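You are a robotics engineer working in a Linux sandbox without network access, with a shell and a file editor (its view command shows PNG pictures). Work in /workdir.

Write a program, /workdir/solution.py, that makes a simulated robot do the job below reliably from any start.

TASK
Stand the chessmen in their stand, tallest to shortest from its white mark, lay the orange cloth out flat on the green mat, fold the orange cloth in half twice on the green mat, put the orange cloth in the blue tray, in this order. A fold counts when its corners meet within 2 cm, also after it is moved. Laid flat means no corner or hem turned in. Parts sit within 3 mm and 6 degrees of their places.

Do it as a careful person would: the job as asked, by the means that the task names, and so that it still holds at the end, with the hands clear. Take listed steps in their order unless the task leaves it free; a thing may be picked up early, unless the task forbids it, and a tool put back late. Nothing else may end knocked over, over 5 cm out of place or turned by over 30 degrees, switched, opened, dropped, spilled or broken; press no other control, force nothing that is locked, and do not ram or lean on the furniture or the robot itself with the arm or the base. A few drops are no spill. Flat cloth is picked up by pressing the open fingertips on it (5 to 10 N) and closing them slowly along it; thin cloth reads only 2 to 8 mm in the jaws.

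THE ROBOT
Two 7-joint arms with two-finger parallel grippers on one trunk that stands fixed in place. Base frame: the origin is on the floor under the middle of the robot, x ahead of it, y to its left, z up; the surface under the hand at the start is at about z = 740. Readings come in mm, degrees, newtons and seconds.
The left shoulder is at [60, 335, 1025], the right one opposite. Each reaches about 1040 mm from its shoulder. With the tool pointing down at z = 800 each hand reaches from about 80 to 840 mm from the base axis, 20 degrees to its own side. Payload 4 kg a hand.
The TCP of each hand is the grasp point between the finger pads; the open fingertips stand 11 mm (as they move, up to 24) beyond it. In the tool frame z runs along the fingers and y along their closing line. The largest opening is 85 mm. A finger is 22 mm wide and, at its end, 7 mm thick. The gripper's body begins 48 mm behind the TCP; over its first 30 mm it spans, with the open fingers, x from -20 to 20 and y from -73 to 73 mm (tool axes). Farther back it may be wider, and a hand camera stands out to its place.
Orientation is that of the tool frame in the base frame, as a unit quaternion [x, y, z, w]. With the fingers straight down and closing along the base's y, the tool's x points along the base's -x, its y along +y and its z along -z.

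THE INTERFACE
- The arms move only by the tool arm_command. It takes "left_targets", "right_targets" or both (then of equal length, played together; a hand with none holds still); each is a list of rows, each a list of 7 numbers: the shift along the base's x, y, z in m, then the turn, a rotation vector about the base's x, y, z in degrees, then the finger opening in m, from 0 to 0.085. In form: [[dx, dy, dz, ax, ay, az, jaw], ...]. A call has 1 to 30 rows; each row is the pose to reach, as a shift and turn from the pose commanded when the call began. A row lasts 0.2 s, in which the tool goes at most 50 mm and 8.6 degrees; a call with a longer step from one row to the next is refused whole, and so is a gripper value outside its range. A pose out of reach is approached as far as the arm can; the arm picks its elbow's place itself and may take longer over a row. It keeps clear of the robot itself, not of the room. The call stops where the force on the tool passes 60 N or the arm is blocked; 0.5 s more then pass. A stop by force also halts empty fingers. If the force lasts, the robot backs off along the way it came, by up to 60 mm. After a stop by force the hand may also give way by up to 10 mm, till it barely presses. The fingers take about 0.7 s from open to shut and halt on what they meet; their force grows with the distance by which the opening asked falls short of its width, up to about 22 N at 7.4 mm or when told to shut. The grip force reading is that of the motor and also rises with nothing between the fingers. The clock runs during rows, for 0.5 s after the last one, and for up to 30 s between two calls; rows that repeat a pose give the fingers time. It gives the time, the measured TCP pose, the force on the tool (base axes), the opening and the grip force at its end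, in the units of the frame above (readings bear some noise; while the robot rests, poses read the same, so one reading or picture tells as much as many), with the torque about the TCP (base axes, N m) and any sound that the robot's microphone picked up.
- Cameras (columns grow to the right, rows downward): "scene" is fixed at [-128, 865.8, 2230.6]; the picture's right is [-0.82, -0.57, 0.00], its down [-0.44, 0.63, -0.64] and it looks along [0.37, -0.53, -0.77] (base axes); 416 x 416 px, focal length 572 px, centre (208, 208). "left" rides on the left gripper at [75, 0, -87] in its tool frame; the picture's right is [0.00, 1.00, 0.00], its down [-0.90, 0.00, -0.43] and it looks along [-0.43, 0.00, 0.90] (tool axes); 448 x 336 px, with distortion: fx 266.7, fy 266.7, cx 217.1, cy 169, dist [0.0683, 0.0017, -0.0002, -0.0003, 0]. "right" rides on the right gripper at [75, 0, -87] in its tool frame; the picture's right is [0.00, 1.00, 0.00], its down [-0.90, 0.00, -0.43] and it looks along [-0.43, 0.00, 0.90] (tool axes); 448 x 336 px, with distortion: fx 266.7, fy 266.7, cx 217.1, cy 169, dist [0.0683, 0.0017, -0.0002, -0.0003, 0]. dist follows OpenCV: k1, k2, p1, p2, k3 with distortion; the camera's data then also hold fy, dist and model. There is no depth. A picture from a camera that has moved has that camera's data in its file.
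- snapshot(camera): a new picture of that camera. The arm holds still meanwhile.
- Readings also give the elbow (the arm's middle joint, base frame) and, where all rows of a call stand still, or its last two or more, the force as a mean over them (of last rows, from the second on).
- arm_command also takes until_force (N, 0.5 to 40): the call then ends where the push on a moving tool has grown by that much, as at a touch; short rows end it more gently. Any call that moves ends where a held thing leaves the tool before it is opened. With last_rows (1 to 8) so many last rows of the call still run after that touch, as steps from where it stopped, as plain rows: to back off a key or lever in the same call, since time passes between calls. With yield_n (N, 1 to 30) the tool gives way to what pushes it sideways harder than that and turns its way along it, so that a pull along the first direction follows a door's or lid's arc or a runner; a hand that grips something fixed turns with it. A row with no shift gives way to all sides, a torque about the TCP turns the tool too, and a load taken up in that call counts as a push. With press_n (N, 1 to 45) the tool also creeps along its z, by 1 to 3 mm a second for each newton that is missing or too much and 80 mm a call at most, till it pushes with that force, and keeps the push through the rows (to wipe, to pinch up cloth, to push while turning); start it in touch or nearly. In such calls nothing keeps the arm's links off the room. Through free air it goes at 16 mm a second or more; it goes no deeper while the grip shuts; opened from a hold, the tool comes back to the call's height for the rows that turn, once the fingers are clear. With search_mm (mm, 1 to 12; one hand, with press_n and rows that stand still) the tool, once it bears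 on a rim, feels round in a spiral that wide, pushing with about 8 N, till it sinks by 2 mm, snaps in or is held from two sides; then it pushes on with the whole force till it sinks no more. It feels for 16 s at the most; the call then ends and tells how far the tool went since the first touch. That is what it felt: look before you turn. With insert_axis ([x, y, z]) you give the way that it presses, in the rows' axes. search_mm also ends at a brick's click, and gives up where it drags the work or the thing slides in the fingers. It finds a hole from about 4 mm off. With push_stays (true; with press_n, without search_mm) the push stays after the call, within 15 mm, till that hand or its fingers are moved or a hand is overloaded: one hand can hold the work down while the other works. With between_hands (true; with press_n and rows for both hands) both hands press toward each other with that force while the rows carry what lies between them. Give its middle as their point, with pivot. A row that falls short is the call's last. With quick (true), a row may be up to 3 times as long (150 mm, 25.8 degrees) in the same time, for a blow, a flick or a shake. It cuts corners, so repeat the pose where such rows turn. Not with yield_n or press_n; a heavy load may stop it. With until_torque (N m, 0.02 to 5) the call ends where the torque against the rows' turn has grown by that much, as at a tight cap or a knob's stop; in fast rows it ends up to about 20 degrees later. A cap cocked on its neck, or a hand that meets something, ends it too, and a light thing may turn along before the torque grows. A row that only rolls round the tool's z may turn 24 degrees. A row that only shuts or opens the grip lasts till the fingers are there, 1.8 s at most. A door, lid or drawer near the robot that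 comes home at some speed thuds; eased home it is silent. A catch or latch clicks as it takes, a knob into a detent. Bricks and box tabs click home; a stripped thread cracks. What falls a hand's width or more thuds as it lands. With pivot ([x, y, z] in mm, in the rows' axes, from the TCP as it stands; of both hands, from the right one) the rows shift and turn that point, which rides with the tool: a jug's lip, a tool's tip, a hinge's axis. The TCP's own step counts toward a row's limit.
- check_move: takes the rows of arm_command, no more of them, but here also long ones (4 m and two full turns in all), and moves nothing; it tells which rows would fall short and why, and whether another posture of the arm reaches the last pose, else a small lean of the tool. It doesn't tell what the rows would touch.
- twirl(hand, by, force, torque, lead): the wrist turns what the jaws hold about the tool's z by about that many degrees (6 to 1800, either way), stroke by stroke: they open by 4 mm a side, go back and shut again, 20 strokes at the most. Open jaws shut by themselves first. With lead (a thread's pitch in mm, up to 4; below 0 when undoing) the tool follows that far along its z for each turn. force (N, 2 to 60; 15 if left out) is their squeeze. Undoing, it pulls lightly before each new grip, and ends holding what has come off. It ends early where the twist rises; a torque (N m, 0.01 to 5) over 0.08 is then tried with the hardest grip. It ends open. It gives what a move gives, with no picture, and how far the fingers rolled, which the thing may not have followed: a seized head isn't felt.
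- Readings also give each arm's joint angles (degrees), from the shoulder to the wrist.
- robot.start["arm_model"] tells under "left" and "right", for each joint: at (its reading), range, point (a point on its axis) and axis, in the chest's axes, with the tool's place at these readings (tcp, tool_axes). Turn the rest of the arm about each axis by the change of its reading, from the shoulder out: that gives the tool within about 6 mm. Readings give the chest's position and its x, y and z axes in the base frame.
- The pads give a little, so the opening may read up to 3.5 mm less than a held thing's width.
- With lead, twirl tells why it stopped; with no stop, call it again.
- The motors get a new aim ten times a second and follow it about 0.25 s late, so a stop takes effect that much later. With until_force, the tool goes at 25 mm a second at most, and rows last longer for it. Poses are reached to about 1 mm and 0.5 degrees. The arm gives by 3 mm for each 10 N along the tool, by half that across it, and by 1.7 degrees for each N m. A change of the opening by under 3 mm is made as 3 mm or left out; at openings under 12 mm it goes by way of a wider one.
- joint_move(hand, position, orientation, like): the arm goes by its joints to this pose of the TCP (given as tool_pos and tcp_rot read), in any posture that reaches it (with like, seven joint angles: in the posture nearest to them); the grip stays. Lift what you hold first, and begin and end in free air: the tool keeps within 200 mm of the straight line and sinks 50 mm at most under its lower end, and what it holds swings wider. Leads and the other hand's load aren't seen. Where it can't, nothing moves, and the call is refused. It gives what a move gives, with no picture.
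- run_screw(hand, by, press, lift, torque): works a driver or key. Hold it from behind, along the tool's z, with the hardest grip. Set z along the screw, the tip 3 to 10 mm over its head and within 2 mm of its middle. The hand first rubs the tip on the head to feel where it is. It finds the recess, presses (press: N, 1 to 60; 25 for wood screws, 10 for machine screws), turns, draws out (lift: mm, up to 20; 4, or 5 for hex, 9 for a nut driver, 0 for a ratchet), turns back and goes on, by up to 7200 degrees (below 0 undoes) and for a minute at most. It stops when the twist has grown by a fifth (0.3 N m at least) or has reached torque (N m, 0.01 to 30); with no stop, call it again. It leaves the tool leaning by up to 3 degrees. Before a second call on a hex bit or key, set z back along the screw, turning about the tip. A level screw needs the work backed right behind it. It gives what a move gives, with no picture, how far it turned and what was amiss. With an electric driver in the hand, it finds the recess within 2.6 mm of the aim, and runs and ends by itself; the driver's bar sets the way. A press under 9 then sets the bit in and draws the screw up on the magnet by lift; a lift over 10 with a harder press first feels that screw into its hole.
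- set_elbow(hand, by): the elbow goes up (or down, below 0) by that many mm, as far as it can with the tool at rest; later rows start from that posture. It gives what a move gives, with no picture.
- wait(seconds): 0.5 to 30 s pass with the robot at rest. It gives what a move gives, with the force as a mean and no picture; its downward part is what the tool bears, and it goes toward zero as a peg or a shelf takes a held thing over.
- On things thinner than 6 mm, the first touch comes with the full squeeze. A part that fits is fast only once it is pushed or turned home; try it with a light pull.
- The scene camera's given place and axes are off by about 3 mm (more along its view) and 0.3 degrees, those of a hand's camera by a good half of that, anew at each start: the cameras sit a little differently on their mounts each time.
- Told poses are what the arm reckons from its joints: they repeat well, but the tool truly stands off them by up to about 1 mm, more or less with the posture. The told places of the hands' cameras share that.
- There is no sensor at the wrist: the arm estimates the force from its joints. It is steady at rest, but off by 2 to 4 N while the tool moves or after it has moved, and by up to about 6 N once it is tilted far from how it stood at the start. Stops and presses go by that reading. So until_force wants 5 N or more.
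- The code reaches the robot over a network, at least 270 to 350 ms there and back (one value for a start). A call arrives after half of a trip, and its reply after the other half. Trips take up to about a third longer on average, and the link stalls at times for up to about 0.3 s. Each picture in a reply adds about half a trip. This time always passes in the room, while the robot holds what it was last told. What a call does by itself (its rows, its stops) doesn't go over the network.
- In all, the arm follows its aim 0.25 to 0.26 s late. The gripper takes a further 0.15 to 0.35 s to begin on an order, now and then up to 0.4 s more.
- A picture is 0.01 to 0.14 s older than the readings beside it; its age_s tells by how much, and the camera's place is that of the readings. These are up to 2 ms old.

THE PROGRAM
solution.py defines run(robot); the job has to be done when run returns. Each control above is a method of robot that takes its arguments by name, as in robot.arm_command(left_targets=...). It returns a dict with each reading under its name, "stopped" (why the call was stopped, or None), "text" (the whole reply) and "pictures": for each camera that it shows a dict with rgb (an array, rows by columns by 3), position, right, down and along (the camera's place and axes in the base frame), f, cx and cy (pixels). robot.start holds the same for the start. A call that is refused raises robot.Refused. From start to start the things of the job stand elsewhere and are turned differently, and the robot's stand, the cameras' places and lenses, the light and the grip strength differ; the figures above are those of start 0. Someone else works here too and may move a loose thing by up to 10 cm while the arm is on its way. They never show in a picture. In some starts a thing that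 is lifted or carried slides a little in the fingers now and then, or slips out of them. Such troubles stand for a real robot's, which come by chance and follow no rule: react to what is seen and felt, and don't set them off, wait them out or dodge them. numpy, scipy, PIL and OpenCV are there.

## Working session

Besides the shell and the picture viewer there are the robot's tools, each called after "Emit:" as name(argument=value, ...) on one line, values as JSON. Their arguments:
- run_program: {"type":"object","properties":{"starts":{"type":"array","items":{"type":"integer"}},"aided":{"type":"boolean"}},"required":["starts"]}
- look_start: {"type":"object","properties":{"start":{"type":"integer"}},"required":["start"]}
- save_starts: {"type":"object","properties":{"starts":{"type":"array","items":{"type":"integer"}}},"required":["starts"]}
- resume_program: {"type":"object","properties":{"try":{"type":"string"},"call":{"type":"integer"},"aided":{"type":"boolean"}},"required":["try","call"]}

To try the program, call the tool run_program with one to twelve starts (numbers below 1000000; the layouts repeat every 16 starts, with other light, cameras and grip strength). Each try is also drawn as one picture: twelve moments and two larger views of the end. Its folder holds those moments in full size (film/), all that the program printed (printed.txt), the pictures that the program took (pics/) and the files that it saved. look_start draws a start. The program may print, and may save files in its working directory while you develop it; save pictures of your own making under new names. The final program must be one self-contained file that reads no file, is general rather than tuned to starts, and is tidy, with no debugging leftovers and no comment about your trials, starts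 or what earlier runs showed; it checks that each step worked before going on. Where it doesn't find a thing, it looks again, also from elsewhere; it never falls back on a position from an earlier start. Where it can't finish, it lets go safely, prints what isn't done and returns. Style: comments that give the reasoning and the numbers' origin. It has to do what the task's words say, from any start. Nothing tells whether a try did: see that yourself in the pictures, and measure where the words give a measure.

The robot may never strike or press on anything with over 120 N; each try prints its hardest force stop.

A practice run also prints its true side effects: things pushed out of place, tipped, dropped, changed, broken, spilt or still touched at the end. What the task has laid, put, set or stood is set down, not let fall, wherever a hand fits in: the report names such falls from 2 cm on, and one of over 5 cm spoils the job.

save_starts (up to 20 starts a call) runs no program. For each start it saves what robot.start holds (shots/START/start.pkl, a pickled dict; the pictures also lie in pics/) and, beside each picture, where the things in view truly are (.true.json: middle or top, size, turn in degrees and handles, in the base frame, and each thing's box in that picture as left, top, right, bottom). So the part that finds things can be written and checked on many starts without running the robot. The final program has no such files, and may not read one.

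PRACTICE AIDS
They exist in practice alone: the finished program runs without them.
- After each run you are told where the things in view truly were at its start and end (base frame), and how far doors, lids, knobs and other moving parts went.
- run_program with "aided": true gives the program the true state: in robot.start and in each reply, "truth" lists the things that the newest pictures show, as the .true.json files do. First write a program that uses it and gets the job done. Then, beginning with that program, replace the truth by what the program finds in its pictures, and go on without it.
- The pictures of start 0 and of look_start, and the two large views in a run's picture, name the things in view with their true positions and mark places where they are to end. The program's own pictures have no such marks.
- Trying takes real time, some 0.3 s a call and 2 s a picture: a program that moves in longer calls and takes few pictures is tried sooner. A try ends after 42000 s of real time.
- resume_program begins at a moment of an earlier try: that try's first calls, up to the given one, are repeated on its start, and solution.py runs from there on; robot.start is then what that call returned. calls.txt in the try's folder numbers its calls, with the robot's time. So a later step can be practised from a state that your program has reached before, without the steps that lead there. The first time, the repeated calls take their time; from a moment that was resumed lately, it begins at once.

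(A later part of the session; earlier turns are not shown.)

```bash
cd /workdir && cat dev/parts/30_chess_sight.py dev/parts/50_chess.py
```

```text
# ---- The chessmen and their stand (mm, measured on the set)

STAND_SIZE, STAND_TOP = (260.0, 52.0), TABLE + 20.0
HOLES, HOLE_RADIUS, HOLE_DEPTH = (np.arange(6) - 2.5) * 42.0, 10.3, 8.0
MARK_AT = (121.0, 18.0)                     # the white mark lies in a corner of the top
SOLE_RADIUS = 9.2
FOOT = [(0, 8.9), (9.3, 9.6), (12.5, 7.9), (13, 8.1), (19.5, 5.9)]
PROFILES = {                                # (height, radius) from the sole up, as the outline shows in a picture
    "king": FOOT + [(44.5, 3.8), (48.5, 8.4), (49.5, 5.4), (65, 8.5), (68, 2.6), (71, 1.6), (76, 2.7), (80, 1.0)],
    "queen": FOOT + [(43, 3.7), (44.8, 8.3), (47, 5.6), (62, 9.2), (62.5, 1.6), (65.5, 3.1), (69, 0.6)],
    "bishop": FOOT + [(35, 4.6), (36, 8.4), (41, 5.0), (43, 6.9), (50, 5.6), (57.8, 1.6), (60, 0.6)],
    "rook": FOOT + [(33.8, 5.7), (38.8, 9.1), (50, 8.4)],
    "pawn": FOOT + [(24, 3.6), (26, 8.4), (29.5, 2.6), (32, 5.5), (35, 6.3), (38, 5.3), (42, 1.1)],
}
GRIP_AT = {"king": 42, "queen": 38, "bishop": 28, "rook": 28, "pawn": 22}      # fingertips just under the collar
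COLLAR = {"king": 50, "queen": 46, "bishop": 37, "rook": 42, "pawn": 27}       # a wide place near the weight's middle
LYING_AXIS = 9.0                            # how high the axis of a lying chessman is
ROW = ("king", "queen", "bishop", "rook", "pawn", "pawn")       # tallest to shortest
UP = np.array([0.0, 0.0, 1.0])
RING = np.array([toward(angle) for angle in range(0, 360, 20)])


def height(kind):
    return PROFILES[kind][-1][0]


def stand_match(stand, pictures):
    """How sharply the pictures show the stand's outline and the rims of its holes, if it lies so."""
    total, count = 0.0, 0.0
    rims = (np.column_stack([HOLES, 0 * HOLES])[:, None] + RING * HOLE_RADIUS).reshape(-1, 2)
    rims, rim_ways = np.column_stack([rims, np.full(len(rims), STAND_TOP)]), np.tile(RING, (len(HOLES), 1))
    for picture in pictures:
        camera, edges, edge_ways = stand.within(picture.position), [], []
        for way, half, half_along in [((s, 0), STAND_SIZE[0] / 2, STAND_SIZE[1] / 2) for s in (-1, 1)] + \
                                     [((0, s), STAND_SIZE[1] / 2, STAND_SIZE[0] / 2) for s in (-1, 1)]:
            # A side that faces the camera shows its wall, so the outline is that wall's foot.
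            z = TABLE if camera @ way > half else STAND_TOP
            for t in np.arange(4 - half_along, half_along - 3, 4.0):
                edges.append((*(np.array(way) * half + across(way) * t), z))
                edge_ways.append(way)
        # Wood is redder than the holes' felt even in a sheen, and has less blue than the table.
        for points, ways, weights in ((rims, rim_ways, (1.0, 0.0, -0.55)),
                                      (np.array(edges), np.array(edge_ways), (0.0, 0.3, 0.7))):
            step = np.column_stack([ways, np.zeros(len(ways))]) * 1.2
            rgb, free = picture.sample(stand.out(np.array([points - step, points + step])), picture.soft, picture.free)
            level = np.log(np.maximum(rgb @ weights, 0.0) + 10.0)
            seen = free.min(axis=0) * (1 - brass(rgb).max(axis=0))
            total, count = total + (np.clip(level[1] - level[0], -0.2, 0.6) * seen).sum(), count + seen.sum()
    return total / (count + 20.0)


def fit_stand(stand, pictures):
    """The stand's frame near a guess, and how sharply it shows."""
    found, match = climb(lambda v: stand_match(Frame(v[:2], v[2]), pictures),
                         (*stand.middle, stand.turn), (1.6, 1.6, 0.8))
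    return Frame(found[:2], found[2]), match


def find_stand(pictures, before=None):
    """The stand's frame with its first axis running away from the white mark, or None.
    Where the king hides the mark, the stand as it was seen before tells which end that is."""
    grid = Grid(*WORK_AREA, 3.0)
    rough, match = find_rectangle(grid.mean(pictures, walnut, STAND_TOP), grid, STAND_SIZE,
                                  np.arange(0.0, 180.0, 3.0))
    if match < 0.4:
        return None
    # Chessmen in it blur the rough place along its length.
    guesses = [Frame(rough.out((along, 0.0)), rough.turn) for along in (-14.0, -7.0, 0.0, 7.0, 14.0)] + [before or rough]
    stand, match = max((fit_stand(guess, pictures) for guess in guesses), key=lambda fit: fit[1])
    corners = np.array([[(end * MARK_AT[0] + t, side * MARK_AT[1], STAND_TOP) for t in (-3, 0, 3)]
                        for end in (-1, 1) for side in (-1, 1)])
    light, seen = 0.0, 1e-3
    for picture in pictures:
        rgb, free = picture.sample(stand.out(corners), picture.soft, picture.free)
        light, seen = light + (rgb[..., 2] * free).sum(axis=1), seen + free.sum(axis=1)
    ends = (light / seen).reshape(2, 2).max(axis=1)
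    LOG("   stand", match, ends)
    if match > 0.1 and ends.max() > max(100.0, 1.4 * ends.min()):
        return Frame(stand.middle, stand.turn + 180.0 * np.argmax(ends))
    if match > 0.1 and before is not None:
        return Frame(stand.middle, before.turn + wrap(stand.turn - before.turn, 180.0))
    return None


def fit_ring(picture, level, seen, middle, radius, span):
    """The middle of the level circle whose arc toward the camera has the most level inside and the least outside,
    and that contrast."""
    first = heading(picture.position - middle) - span / 2
    ways = np.array([(*toward(first + angle), 0.0) for angle in np.linspace(0.0, span, 22)])

    def contrast(xy):
        ring = np.array([*xy, middle[2]]) + ways * radius
        values, free = picture.sample(np.array([ring - ways, ring + ways]), level, seen)
        return ((values[0] - values[1]) * free.min(axis=0)).sum() / (free.min(axis=0).sum() + 2.0)

    return climb(contrast, middle[:2], (1.6, 1.6), halvings=4)


def offset_to_hole(picture, sole, hole):
    """How far a carried chessman's sole has to go to be over a hole just below it; None if either isn't there.
    Both lie on nearly one ray, so the error of the camera's mounting drops out of the difference."""
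    r, g, b = np.moveaxis(picture.rgb, -1, 0)
    past_brass = picture.free * (cv2.dilate(picture.brass, np.ones((5, 5), np.uint8)) < 0.5)
    rim, rim_contrast = fit_ring(picture, 0.55 * b - r, past_brass, (*hole[:2], STAND_TOP), HOLE_RADIUS, 220.0)
    foot, foot_contrast = max((fit_ring(picture, np.minimum(g - b, 30.0), np.ones_like(r), sole + shift, SOLE_RADIUS, 160.0)
                               for shift in np.outer((-3, 0, 3), unit((picture.position - sole) * (1, 1, 0)))),
                              key=lambda fit: fit[1])
    LOG("    rings", rim - hole[:2], foot - sole[:2], rim_contrast, foot_contrast)
    return rim - foot if min(rim_contrast, foot_contrast) > 7.0 else None


class Man:
    """A chessman: its kind, the middle of its sole and the way from there to its top."""

    def __init__(self, kind, sole, axis=UP):
        self.kind, self.sole, self.axis = kind, np.array(sole, float), unit(axis)

    @classmethod
    def around(cls, kind, middle, axis):
        return cls(kind, middle - unit(axis) * height(kind) / 2, axis)

    def at(self, along):
        return self.sole + self.axis * along

    @property
    def middle(self):
        return self.at(height(self.kind) / 2)

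    @property
    def tilt(self):
        return math.degrees(math.acos(np.clip(self.axis[2], -1.0, 1.0)))

    @property
    def lies(self):
        return self.tilt > 45.0

    @property
    def rings(self):
        """A ring of points at each height of its profile."""
        first = unit(np.cross(self.axis, (1.0, 0.3, 0.4)))
        along, radius = np.array(PROFILES[self.kind]).T[:, :, None, None]
        return self.sole + along * self.axis + radius * (RING @ [first, np.cross(self.axis, first)])

    def covers(self, picture, corner, zoom, size):
        """Its outline, filled, in a zoomed part of a picture."""
        mask = np.zeros(size, np.uint8)
        rings = np.round(((picture.pixels(self.rings) - corner + 0.5) * zoom - 0.5) * 16).astype(np.int32)
        for lower, upper in zip(rings, rings[1:]):
            cv2.fillConvexPoly(mask, cv2.convexHull(np.concatenate([lower, upper])), 1, shift=4)
        return mask


class Evidence:
    """What one picture says about brass around a chessman: 1 for it, -1 against, 0 where the view is blocked."""
    ZOOM = 3

    def __init__(self, picture, man, others=()):
        self.picture = picture
        king = Man.around("king", man.middle, man.axis) if man.lies else Man("king", man.sole, man.axis)
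        rings = picture.pixels(king.rings).reshape(-1, 2)
        size = np.array(picture.free.shape[::-1])
        self.low = np.clip(rings.min(axis=0) - 25, 0, size - 2).astype(int)
        high = np.clip(rings.max(axis=0) + 25, self.low + 2, size).astype(int)
        window = np.s_[self.low[1]:high[1], self.low[0]:high[0]]
        self.votes = cv2.resize((2 * picture.brass[window] - 1) * picture.free[window], None,
                                fx=self.ZOOM, fy=self.ZOOM)
        for other in others:
            self.votes[cv2.dilate(self.shape(other), np.ones((9, 9), np.uint8)) > 0] = 0

    def shape(self, man):
        return man.covers(self.picture, self.low, self.ZOOM, self.votes.shape)

    def count(self, man):
        """The sum of the votes within its outline, and their number, in pixels."""
        votes = self.votes[self.shape(man) > 0]
        return np.array([votes.sum(), np.count_nonzero(votes)]) / self.ZOOM ** 2

    def fit(self, man, about=None):
        """The chessman shifted, and turned about that axis, to where the picture shows it; its votes and their number."""
        def moved(values):
            axis = man.axis if about is None else Rotation.from_rotvec(about * values[2], degrees=True).apply(man.axis)
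            return Man.around(man.kind, man.middle + (*values[:2], 0.0), axis)

        steps = (2.0, 2.0) if about is None else (2.0, 2.0, 5.0)
        found = moved(climb(lambda values: self.count(moved(values))[0], np.zeros(len(steps)), steps)[0])
        return found, *self.count(found)


def fit_man(man, evidence):
    """The chessman where the pictures show it, the votes for it, and their share (up to 1).
    Each picture gets its own small shift, so that the camera's mounting doesn't count against a kind."""
    men, votes, counts = zip(*[e.fit(man, UP if man.lies else None) for e in evidence])
    found = Man.around(man.kind, np.average([m.middle for m in men], 0, np.maximum(votes, 1.0)),
                       np.average([m.axis for m in men], 0, np.maximum(votes, 1.0)))
    return found, sum(votes), sum(votes) / (sum(counts) + 30.0)


def fit_lying(kinds, guess, evidence):
    """The best fit of those kinds, lying either way round along the guess."""
    return max((fit_man(Man.around(kind, guess.middle, guess.axis * way), evidence) for kind in kinds for way in (1, -1)),
               key=lambda fit: fit[1])


def fit_kinds(sole, evidence):
    """Each kind's fit at that place. One that has caught on a hole's rim leans by about 15 degrees."""
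    def most(fit):
        return max(fit.values(), key=lambda found: found[1])

    fit = {kind: fit_man(Man(kind, sole), evidence) for kind in PROFILES}
    if sole[2] > MAT_TOP and most(fit)[2] > 0.4:
        leaning = max(({kind: fit_man(Man(kind, sole, (*toward(way) * 0.27, 1.0)), evidence) for kind in PROFILES}
                       for way in range(0, 360, 45)), key=lambda fit: most(fit)[1])
        LOG("   lean", most(leaning)[1] / most(fit)[1])
        if most(leaning)[1] > 1.03 * most(fit)[1]:
            fit = leaning
    return fit, most(fit)


def best_views(man, pictures, others, count=4):
    evidence = [Evidence(picture, man, others) for picture in pictures]
    return sorted(evidence, key=lambda e: -e.count(man)[1])[:count]


def find_standing(pictures):
    """Places on the table where every view shows an upright of brass on a ground that isn't; the clearest first."""
    grid = Grid(*WORK_AREA, 2.0)
    ring = np.float32(np.abs(np.hypot(*np.mgrid[-11:12, -11:12]) - 9.5) < 1.5)
    worst, total, views = np.ones(grid.xy.shape[:2]), 0.0, 0.0
    for picture in pictures:
        levels = np.array([picture.sample(grid.at(TABLE + z), picture.brass, picture.free) for z in (2, 8, 16, 26, 36)])
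        seen = levels[:, 1].min(axis=0) > 0.9
        upright = cv2.blur(levels[:, 0].mean(axis=0), (5, 5)) - cv2.filter2D(levels[0, 0], -1, ring / ring.sum())
        worst, total, views = np.where(seen, np.minimum(worst, upright), worst), total + upright * seen, views + seen
    score = np.where(views >= 2, (worst + total / np.maximum(views, 1)) / 2, 0.0)
    cells = np.argwhere((score > 0.4) & (score == ndimage.maximum_filter(score, 13)))
    return [grid.place(cell) for cell in sorted(cells, key=lambda cell: -score[tuple(cell)])]


def find_lying(pictures, standing, ground):
    """Rough guesses for the long patches of brass that the standing chessmen don't account for.
    Only what lies at the height asked falls on one place in all views."""
    grid = Grid(*WORK_AREA, 2.0)
    points = np.dstack([grid.xy, ground(grid.xy) + LYING_AXIS])
    total, views = 0.0, 0.0
    for picture in pictures:
        hidden = sum(man.covers(picture, 0.0, 1, picture.free.shape) for man in standing) + 0 * picture.free
        share, free = picture.sample(points, picture.brass, picture.free * (cv2.dilate(hidden, np.ones((5, 5))) == 0))
        total, views = total + share * (free > 0.9), views + (free > 0.9)
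    labels, count = ndimage.label(ndimage.binary_closing((views >= 2) & (total > 0.62 * views)))
    guesses = []
    for label in range(1, count + 1):
        xy = grid.xy[labels == label]
        if 180 < len(xy) * grid.step ** 2 < 2600:                   # from half a pawn to two kings
            axis = np.linalg.eigh(np.cov(xy.T))[1][:, 1]
            along = (xy - xy.mean(axis=0)) @ axis
            middle = xy.mean(axis=0) + axis * (along.min() + along.max()) / 2
            guesses.append(Man.around("bishop", np.append(middle, ground(middle) + LYING_AXIS), np.append(axis, 0.0)))
    return guesses


def name_standing(soles, pictures, holes):
    """The standing chessmen in the row's order, each at the place whose outlines suit it best, or None."""
    fits = []
    for sole in soles:
        # A guess on top of another one can't hide it.
        others = [Man("queen", other) for other in soles if norm(other - sole) > 17.0]
        fit, (man, _, share) = fit_kinds(sole, best_views(Man("king", sole), pictures, others))
        LOG("   guess", sole, man.kind, man.sole, "share", share, "tilt", man.tilt, np.array([f[1] for f in fit.values()]) - max(f[1] for f in fit.values()))
        new = all(norm((man.sole - known[man.kind][0].sole)[:2]) > 15.0 for known in fits)
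        if new and share > 0.72 and norm(man.sole - sole) < 12.0:
            fits.append(fit)
    # Standing in a hole counts a little for that hole's kind: it tells the two pawns apart, and makes up for the
    # king's thin cross. The queen's own outline outweighs it four times.
< truncated lines 276-346 >
...      missing = [kind for kind, man in zip(ROW, self.row) if man is None]
            if missing and self.may_be_man(guess.middle[:2]):
                man, _, share = fit_lying(set(missing), guess, [Evidence(self.look_down(guess), guess, standing)])
                LOG("   lying", guess.middle, man.kind, man.middle, man.axis, share)
                if share > 0.6:
                    self.row[[kind == man.kind and known is None for kind, known in zip(ROW, self.row)].index(True)] = man
        TRUE(self.at, "row", "brass", [m and (m.kind, m.middle, m.tilt) for m in self.row])

    def may_be_man(self, xy):
        """Leaves out the leaflet's prints, and the things on the next table, beyond the leaflet's far end."""
        beyond = self.at.leaflet is not None and self.at.leaflet.within(xy)[1] > LEAFLET_WIDTH / 2 + 100.0
        return not beyond and not self.at.on_leaflet(xy) and xy[1] > self.at.mat.middle[1] - MAT_SIZE / 2

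    # -- Moving and looking

    def go(self, *way, **options):
        stopped = self.at.move(self.HAND, *way, **options)
        if stopped:
            raise LookAgain(stopped)

    def touch_down(self, pose):
        """Slowly down to that pose or to a light touch before it; gives the pose reached."""
        stopped = self.at.move(self.HAND, pose, step=2.0, until_force=6.0)
        if stopped and "left the tool" in stopped:
            raise LookAgain(stopped)
        return self.at.pose(self.HAND)

    def grip(self):
        self.at.shift({self.HAND: [(0, 0, 0, 0.0)] * 3})
        TRUE(self.at, "closed", "none")
        if not 12.0 < self.at.width(self.HAND) < 24.0:
            raise LookAgain("no chessman is in the fingers")
        return self.at.pose(self.HAND)

    def let_go(self):
        """Opens, and draws back along the fingers."""
        self.at.shift({self.HAND: [(0, 0, 0, self.JAW)] * 2})
        now = self.at.pose(self.HAND)
        self.at.move(self.HAND, now.but(by=now.axes[:, 2] / now.axes[2, 2] * max(self.CLEAR - now.tips[2], 0.0)))

    def roomiest(self, poses, slot, cost):
        """The pose that keeps the hand clearest of all else; with 10 mm to spare, the one of least cost."""
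        obstacles = self.obstacles(slot)
        return max(poses, key=lambda pose: min(clearance(pose, obstacles), 10.0) - max(strain(self.HAND, pose), 0.0) - cost(pose))

    def yaws(self, xy):
        return np.arange(*yaw_range(self.HAND, xy), 5.0)

    def look_at_slant(self, sole, soles):
        """Heights show best at a slant, from a side on which no other chessman is in line."""
        def in_line(pose):
            offsets = [Frame(sole[:2], pose.yaw).within(other) for other in soles if other is not sole]
            return sum(max(0.0, 30.0 - abs(side)) for ahead, side in offsets if abs(ahead) < 90) / 10 + abs(pose.yaw - 70) / 200

        self.go(self.roomiest([Pose((0, 0, 0), yaw).with_tips(sole[:2] - toward(yaw) * 60.0, self.CLEAR)
                               for yaw in self.yaws(sole)[::2] if 0 < yaw < 135], None, in_line), rest=1)
        return self.at.look(self.HAND)

    def look_at_row(self, along):
        """A view from beside the stand. Views from beyond its ends show a lean that those from its middle don't."""
        camera = min((self.stand.out((along, side)) for side in (-110.0, 110.0)), key=lambda xy: xy[0])
        yaw = np.clip(heading(self.stand.out((0.5 * along, 0.0)) - camera), *yaw_range(self.HAND, camera))
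        self.go(Pose((0, 0, 0), yaw).with_tips(camera + toward(yaw) * CAMERA_AT[0], self.CLEAR), rest=1)
        return self.at.look(self.HAND)

    def look_down(self, man):
        """A view of a lying chessman from the side and above, with the fingers well apart."""
        xy = man.middle[:2]
        self.go(self.roomiest([Pose((0, 0, 0), yaw).with_tips(xy + toward(yaw) * 35.0, self.CLEAR) for yaw in self.yaws(xy)[::2]],
                              None, lambda pose: abs(toward(pose.yaw) @ man.axis[:2]) + abs(pose.yaw - 60) / 200), rest=1)
        return self.at.look(self.HAND)

    # -- Standing chessmen

    def pick(self, slot):
        """Takes a standing chessman by its collar and lifts it; gives how far its sole is below the TCP."""
        man = self.row[slot]

        def grasp(man, yaw):
            xy = man.at(0.6 * GRIP_AT[man.kind])[:2]
            return Pose((*xy, man.sole[2] + GRIP_AT[man.kind] + tip_length(18.0)), yaw, jaw=self.JAW)

        # One that leans has to lean along the gap between the fingers.
        pose = self.roomiest([grasp(man, yaw) for yaw in self.yaws(man.sole)], slot,
                             lambda pose: abs(pose.yaw - 80) / 100 + 80 * abs(across(toward(pose.yaw)) @ man.axis[:2]))
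        self.go(pose.with_tips(pose.p[:2], self.CLEAR), rest=1)
        # Someone may have moved it meanwhile.
        man, _, share = fit_man(man, [Evidence(self.at.look(self.HAND), man, self.others(slot))])
        TRUE(self.at, "hover", man.kind, man.middle, share, pose.yaw, clearance(pose, self.obstacles(slot)))
        if share < 0.6 or norm(man.sole - self.row[slot].sole) > 9.0:
            raise LookAgain(f"the {man.kind} isn't where it was")
        pose = grasp(man, pose.yaw)
        self.go(pose.with_tips(pose.p[:2], self.CLEAR), pose, step=25.0, rest=1)
        held = self.grip()
        depth = held.p[2] - man.sole[2]
        self.go(held.but(p=(*held.p[:2], self.CLEAR + depth)))
        return depth

    def over_hole(self, slot, depth, rise):
        """The pose that holds the sole so high over the hole's rim, turned to fit between the neighbours."""
        along = 90.0 + wrap(self.stand.turn - 90.0, 180.0)
        poses = [Pose(self.hole(slot) + UP * depth, yaw, jaw=self.JAW) for yaw in self.yaws(self.hole(slot))]
        pose = self.roomiest(poses, slot, lambda pose: abs(pose.yaw - along) / 100)
        return pose.but(by=UP * (HOLE_DEPTH + rise), jaw=0.0)

    def follow_stand(self, slot, depth):
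        """Brings the carried chessman over its hole, after the stand if someone has moved that."""
        for turn in range(1, 4):
            self.go(self.over_hole(slot, depth, self.CLEAR - STAND_TOP), rest=1)
            stand, match = fit_stand(self.stand, [self.at.look(self.HAND)])
            TRUE(self.at, "above", ROW[slot], stand.middle, stand.turn, match)
            if match > 0.12:
                self.stand = stand
                return
            seated = [other for other in range(len(ROW)) if other != slot and self.seated(other)]
            self.find_stand(turn)
            for other in seated:
                self.row[other] = Man(ROW[other], self.hole(other))

    def insert(self, slot, depth):
        """Lowers the carried chessman into its hole; tells whether it sank all the way."""
        over, rim = self.over_hole(slot, depth, 25.0), STAND_TOP + depth
        self.go(over.but(p=(*over.p[:2], self.CLEAR + depth)))
        for peck in self.PECKS:
            self.go(over, step=25.0, rest=2)
            picture, now = self.at.look(self.HAND), self.at.pose(self.HAND)
            offset = offset_to_hole(picture, now.p + now.axes[:, 2] * depth, self.hole(slot))
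            TRUE(self.at, "over", ROW[slot], offset, now.yaw)
            if offset is None:
                return False
            aim = Frame(now.p[:2] + offset, now.yaw).out(peck)
            self.go(over.but(p=(*aim, rim + 6.0)), step=10.0, rest=2)
            sunk = rim - self.touch_down(over.but(p=(*aim, rim - HOLE_DEPTH - 3.0))).p[2]
            TRUE(self.at, "down", ROW[slot], sunk, peck)
            if sunk > HOLE_DEPTH - 1.1:
                return True
            self.go(over.but(p=(*aim, rim + 14.0)))
            if abs(sunk) > 2.5:             # neither on the rim nor home: it has slid or turned in the fingers
                return False
        return False

    def free_places(self, slot):
        """Places on the mat with nothing near them, the nearest to the hand first."""
        places = self.at.mat.out(np.moveaxis(np.mgrid[-120:121:40, -120:121:40], 0, -1).reshape(-1, 2))
        things, hand = self.obstacles(slot)[:, :2], self.at.pose(self.HAND).p[:2]
        return sorted(places, key=lambda xy: norm(xy - hand) + 20 * max(0.0, 90.0 - np.linalg.norm(things - xy, axis=1).min()))

    def set_aside(self, slot, depth):
        """Stands the carried chessman on the mat."""
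        xy, now = self.free_places(slot)[0], self.at.pose(self.HAND)
        above = Pose((*xy, self.CLEAR + depth), np.clip(now.yaw, *yaw_range(self.HAND, xy)), jaw=0.0)
        self.go(now.but(p=(*now.p[:2], above.p[2])), above, above.but(p=(*xy, MAT_TOP + depth + 14.0)))
        self.touch_down(above.but(p=(*xy, MAT_TOP + depth - 5.0)))
        self.let_go()
        self.row[slot] = Man(ROW[slot], (*xy, MAT_TOP))

    def seat(self, slot):
        for other, man in enumerate(self.row):
            in_the_way = other != slot and man is not None and norm(man.middle[:2] - self.hole(slot)[:2]) < 24.0
            if in_the_way or other == slot and 6.0 < man.tilt and not man.lies:     # on the mat it rights itself
                self.stand_up(other)
                self.set_aside(other, self.pick(other))
        for _ in range(3):
            self.stand_up(slot)
            depth = self.pick(slot)
            try:
                self.follow_stand(slot, depth)
                if self.insert(slot, depth):
                    self.let_go()
                    self.row[slot] = Man(ROW[slot], self.hole(slot))
                    return
            finally:
                if self.at.jaw[self.HAND] == 0.0 and self.at.width(self.HAND) > 8.0:
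                    self.set_aside(slot, depth)
        raise LookAgain(f"the {ROW[slot]} doesn't go into its hole")

    # -- Chessmen that have fallen over

    def raising(self, man, slot):
        """The poses to take a lying chessman at 45 degrees and to stand it down at 45 degrees the other way;
        None where there is no room for them. The camera is on the foot's side, where it stays off the table."""
        way, collar = unit(man.axis[:2]), man.at(COLLAR[man.kind])
        low, high = yaw_range(self.HAND, collar)
        yaw, ground = low + (heading(way) - low) % 360.0, float(self.at.ground(collar))
        # The pads' lowest corner, 8 mm from the fingertips' middle at this lean, goes right under the collar.
        take = Pose((0, 0, 0), yaw, way * 45.0, 18.0).with_tips(collar[:2] - way * 8.0, ground + 1.5).but(jaw=self.JAW)
        put = take.but(lean=-take.lean, p=(0, 0, 0))
        put = put.but(p=np.append(collar[:2], ground) - put.axes @ take.axes.T @ (man.sole - take.p))
        level = abs(man.middle[2] - ground - LYING_AXIS) < 5.0 and abs(self.at.past_mat(collar)) > 20.0
        if not (level and low + 45.0 < yaw < high - 45.0):
            return None
        poses, obstacles = (take, take.but(lean=(0, 0)), put), self.obstacles(slot)
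        if all(strain(self.HAND, pose.but(by=UP * rise)) < 0 and clearance(pose, obstacles) > 8.0
               for pose in poses for rise in (0.0, 100.0)):
            return take, put
        return None

    def carry_lying(self, slot):
        """Lays a lying chessman on the mat, turned so that there is room to raise it."""
        man = self.row[slot]
        grasps = [Pose((0, 0, 0), yaw + askew, jaw=self.JAW).with_tips(man.at(along)[:2], man.middle[2] - LYING_AXIS + 3.0)
                  for yaw in yaws_closing_along(self.HAND, man.middle, across(man.axis))
                  for askew in (0.0, -15.0, 15.0) for along in (COLLAR[man.kind], 8.0)]
        grasp = self.roomiest(grasps, slot, lambda pose: grasps.index(pose) % 6 / 10)
        TRUE(self.at, "carry", man.kind, grasp.p, grasp.yaw, clearance(grasp, self.obstacles(slot)))
        self.go(grasp.with_tips(grasp.p[:2], self.CLEAR), grasp.but(by=UP * 22.0))
        self.go(self.touch_down(grasp).but(by=UP))
        held = self.grip()
        # The jaws have squared it, so it now lies along the tool.
        foot_first = toward(held.yaw) @ man.axis[:2] > 0
        for xy in self.free_places(slot):
            for yaw in sorted(self.yaws(xy)[::3], key=lambda yaw: abs(yaw - held.yaw)):
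                way = toward(yaw) * (1 if foot_first else -1)
                laid = Man(man.kind, (*(xy - way * norm((grasp.p - man.sole)[:2])), MAT_TOP + LYING_AXIS), (*way, 0.0))
                if all(self.raising(Man(man.kind, laid.sole, (*toward(heading(way) + roll), 0.0)), slot) for roll in (-15, 15)):
                    down = held.but(yaw=yaw, jaw=18.0).with_tips(xy, MAT_TOP).but(jaw=0.0)
                    self.go(held.with_tips(held.p[:2], self.CLEAR + 10.0), down.with_tips(xy, self.CLEAR + 10.0), down.but(by=UP * 14.0))
                    self.touch_down(down)
                    self.let_go()
                    self.row[slot] = laid
                    return
        raise LookAgain(f"there is no room to raise the {man.kind}")

    def stand_up(self, slot):
        for _ in range(3):
            man = self.row[slot]
            if not man.lies:
                return
            man, _, share = fit_lying([man.kind], man, [Evidence(self.look_down(man), man, self.others(slot))])
            TRUE(self.at, "lies", man.kind, man.middle, man.axis, share)
            if share < 0.6:
                raise LookAgain(f"the {man.kind} isn't where it lay")
            self.row[slot], poses = man, self.raising(man, slot)
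            if poses is None:
                self.carry_lying(slot)
                continue
            take, put = poses
            self.go(take.but(by=UP * 105.0), take.but(by=UP * 22.0))
            self.go(self.touch_down(take).but(by=UP * 0.5))
            self.grip()
            take, put = take.but(jaw=0.0), put.but(jaw=0.0)
            self.go(take.but(by=UP * 70.0), put.but(by=UP * 40.0), put.but(by=UP * 12.0), step=25.0)
            TRUE(self.at, "raised", man.kind)
            self.touch_down(put.but(by=-UP * 6.0))
            TRUE(self.at, "put", man.kind, self.at.pose(self.HAND).p[2] - put.p[2])
            self.let_go()
            xy = man.at(COLLAR[man.kind])[:2]
            self.row[slot] = Man(man.kind, (*xy, self.at.ground(xy)))
        if self.row[slot].lies:
            raise LookAgain(f"the {ROW[slot]} still lies")

    def run(self):
        """Each turn begins with a fresh look, so the last one checks the finished row."""
        for turn in range(16):
            try:
                self.take_stock(turn)
                left = [slot for slot in range(len(ROW)) if not self.seated(slot)]
                if not left:
                    return
                # Fallen ones come last, when the others are out of the way.
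                for slot in sorted((slot for slot in left if self.row[slot]), key=lambda slot: self.row[slot].lies):
                    self.seat(slot)
            except LookAgain as why:
                TRUE(self.at, "LOOK AGAIN %s" % why, "brass")
                self.let_go()
        raise GiveUp("the chessmen aren't all in their stand")
```

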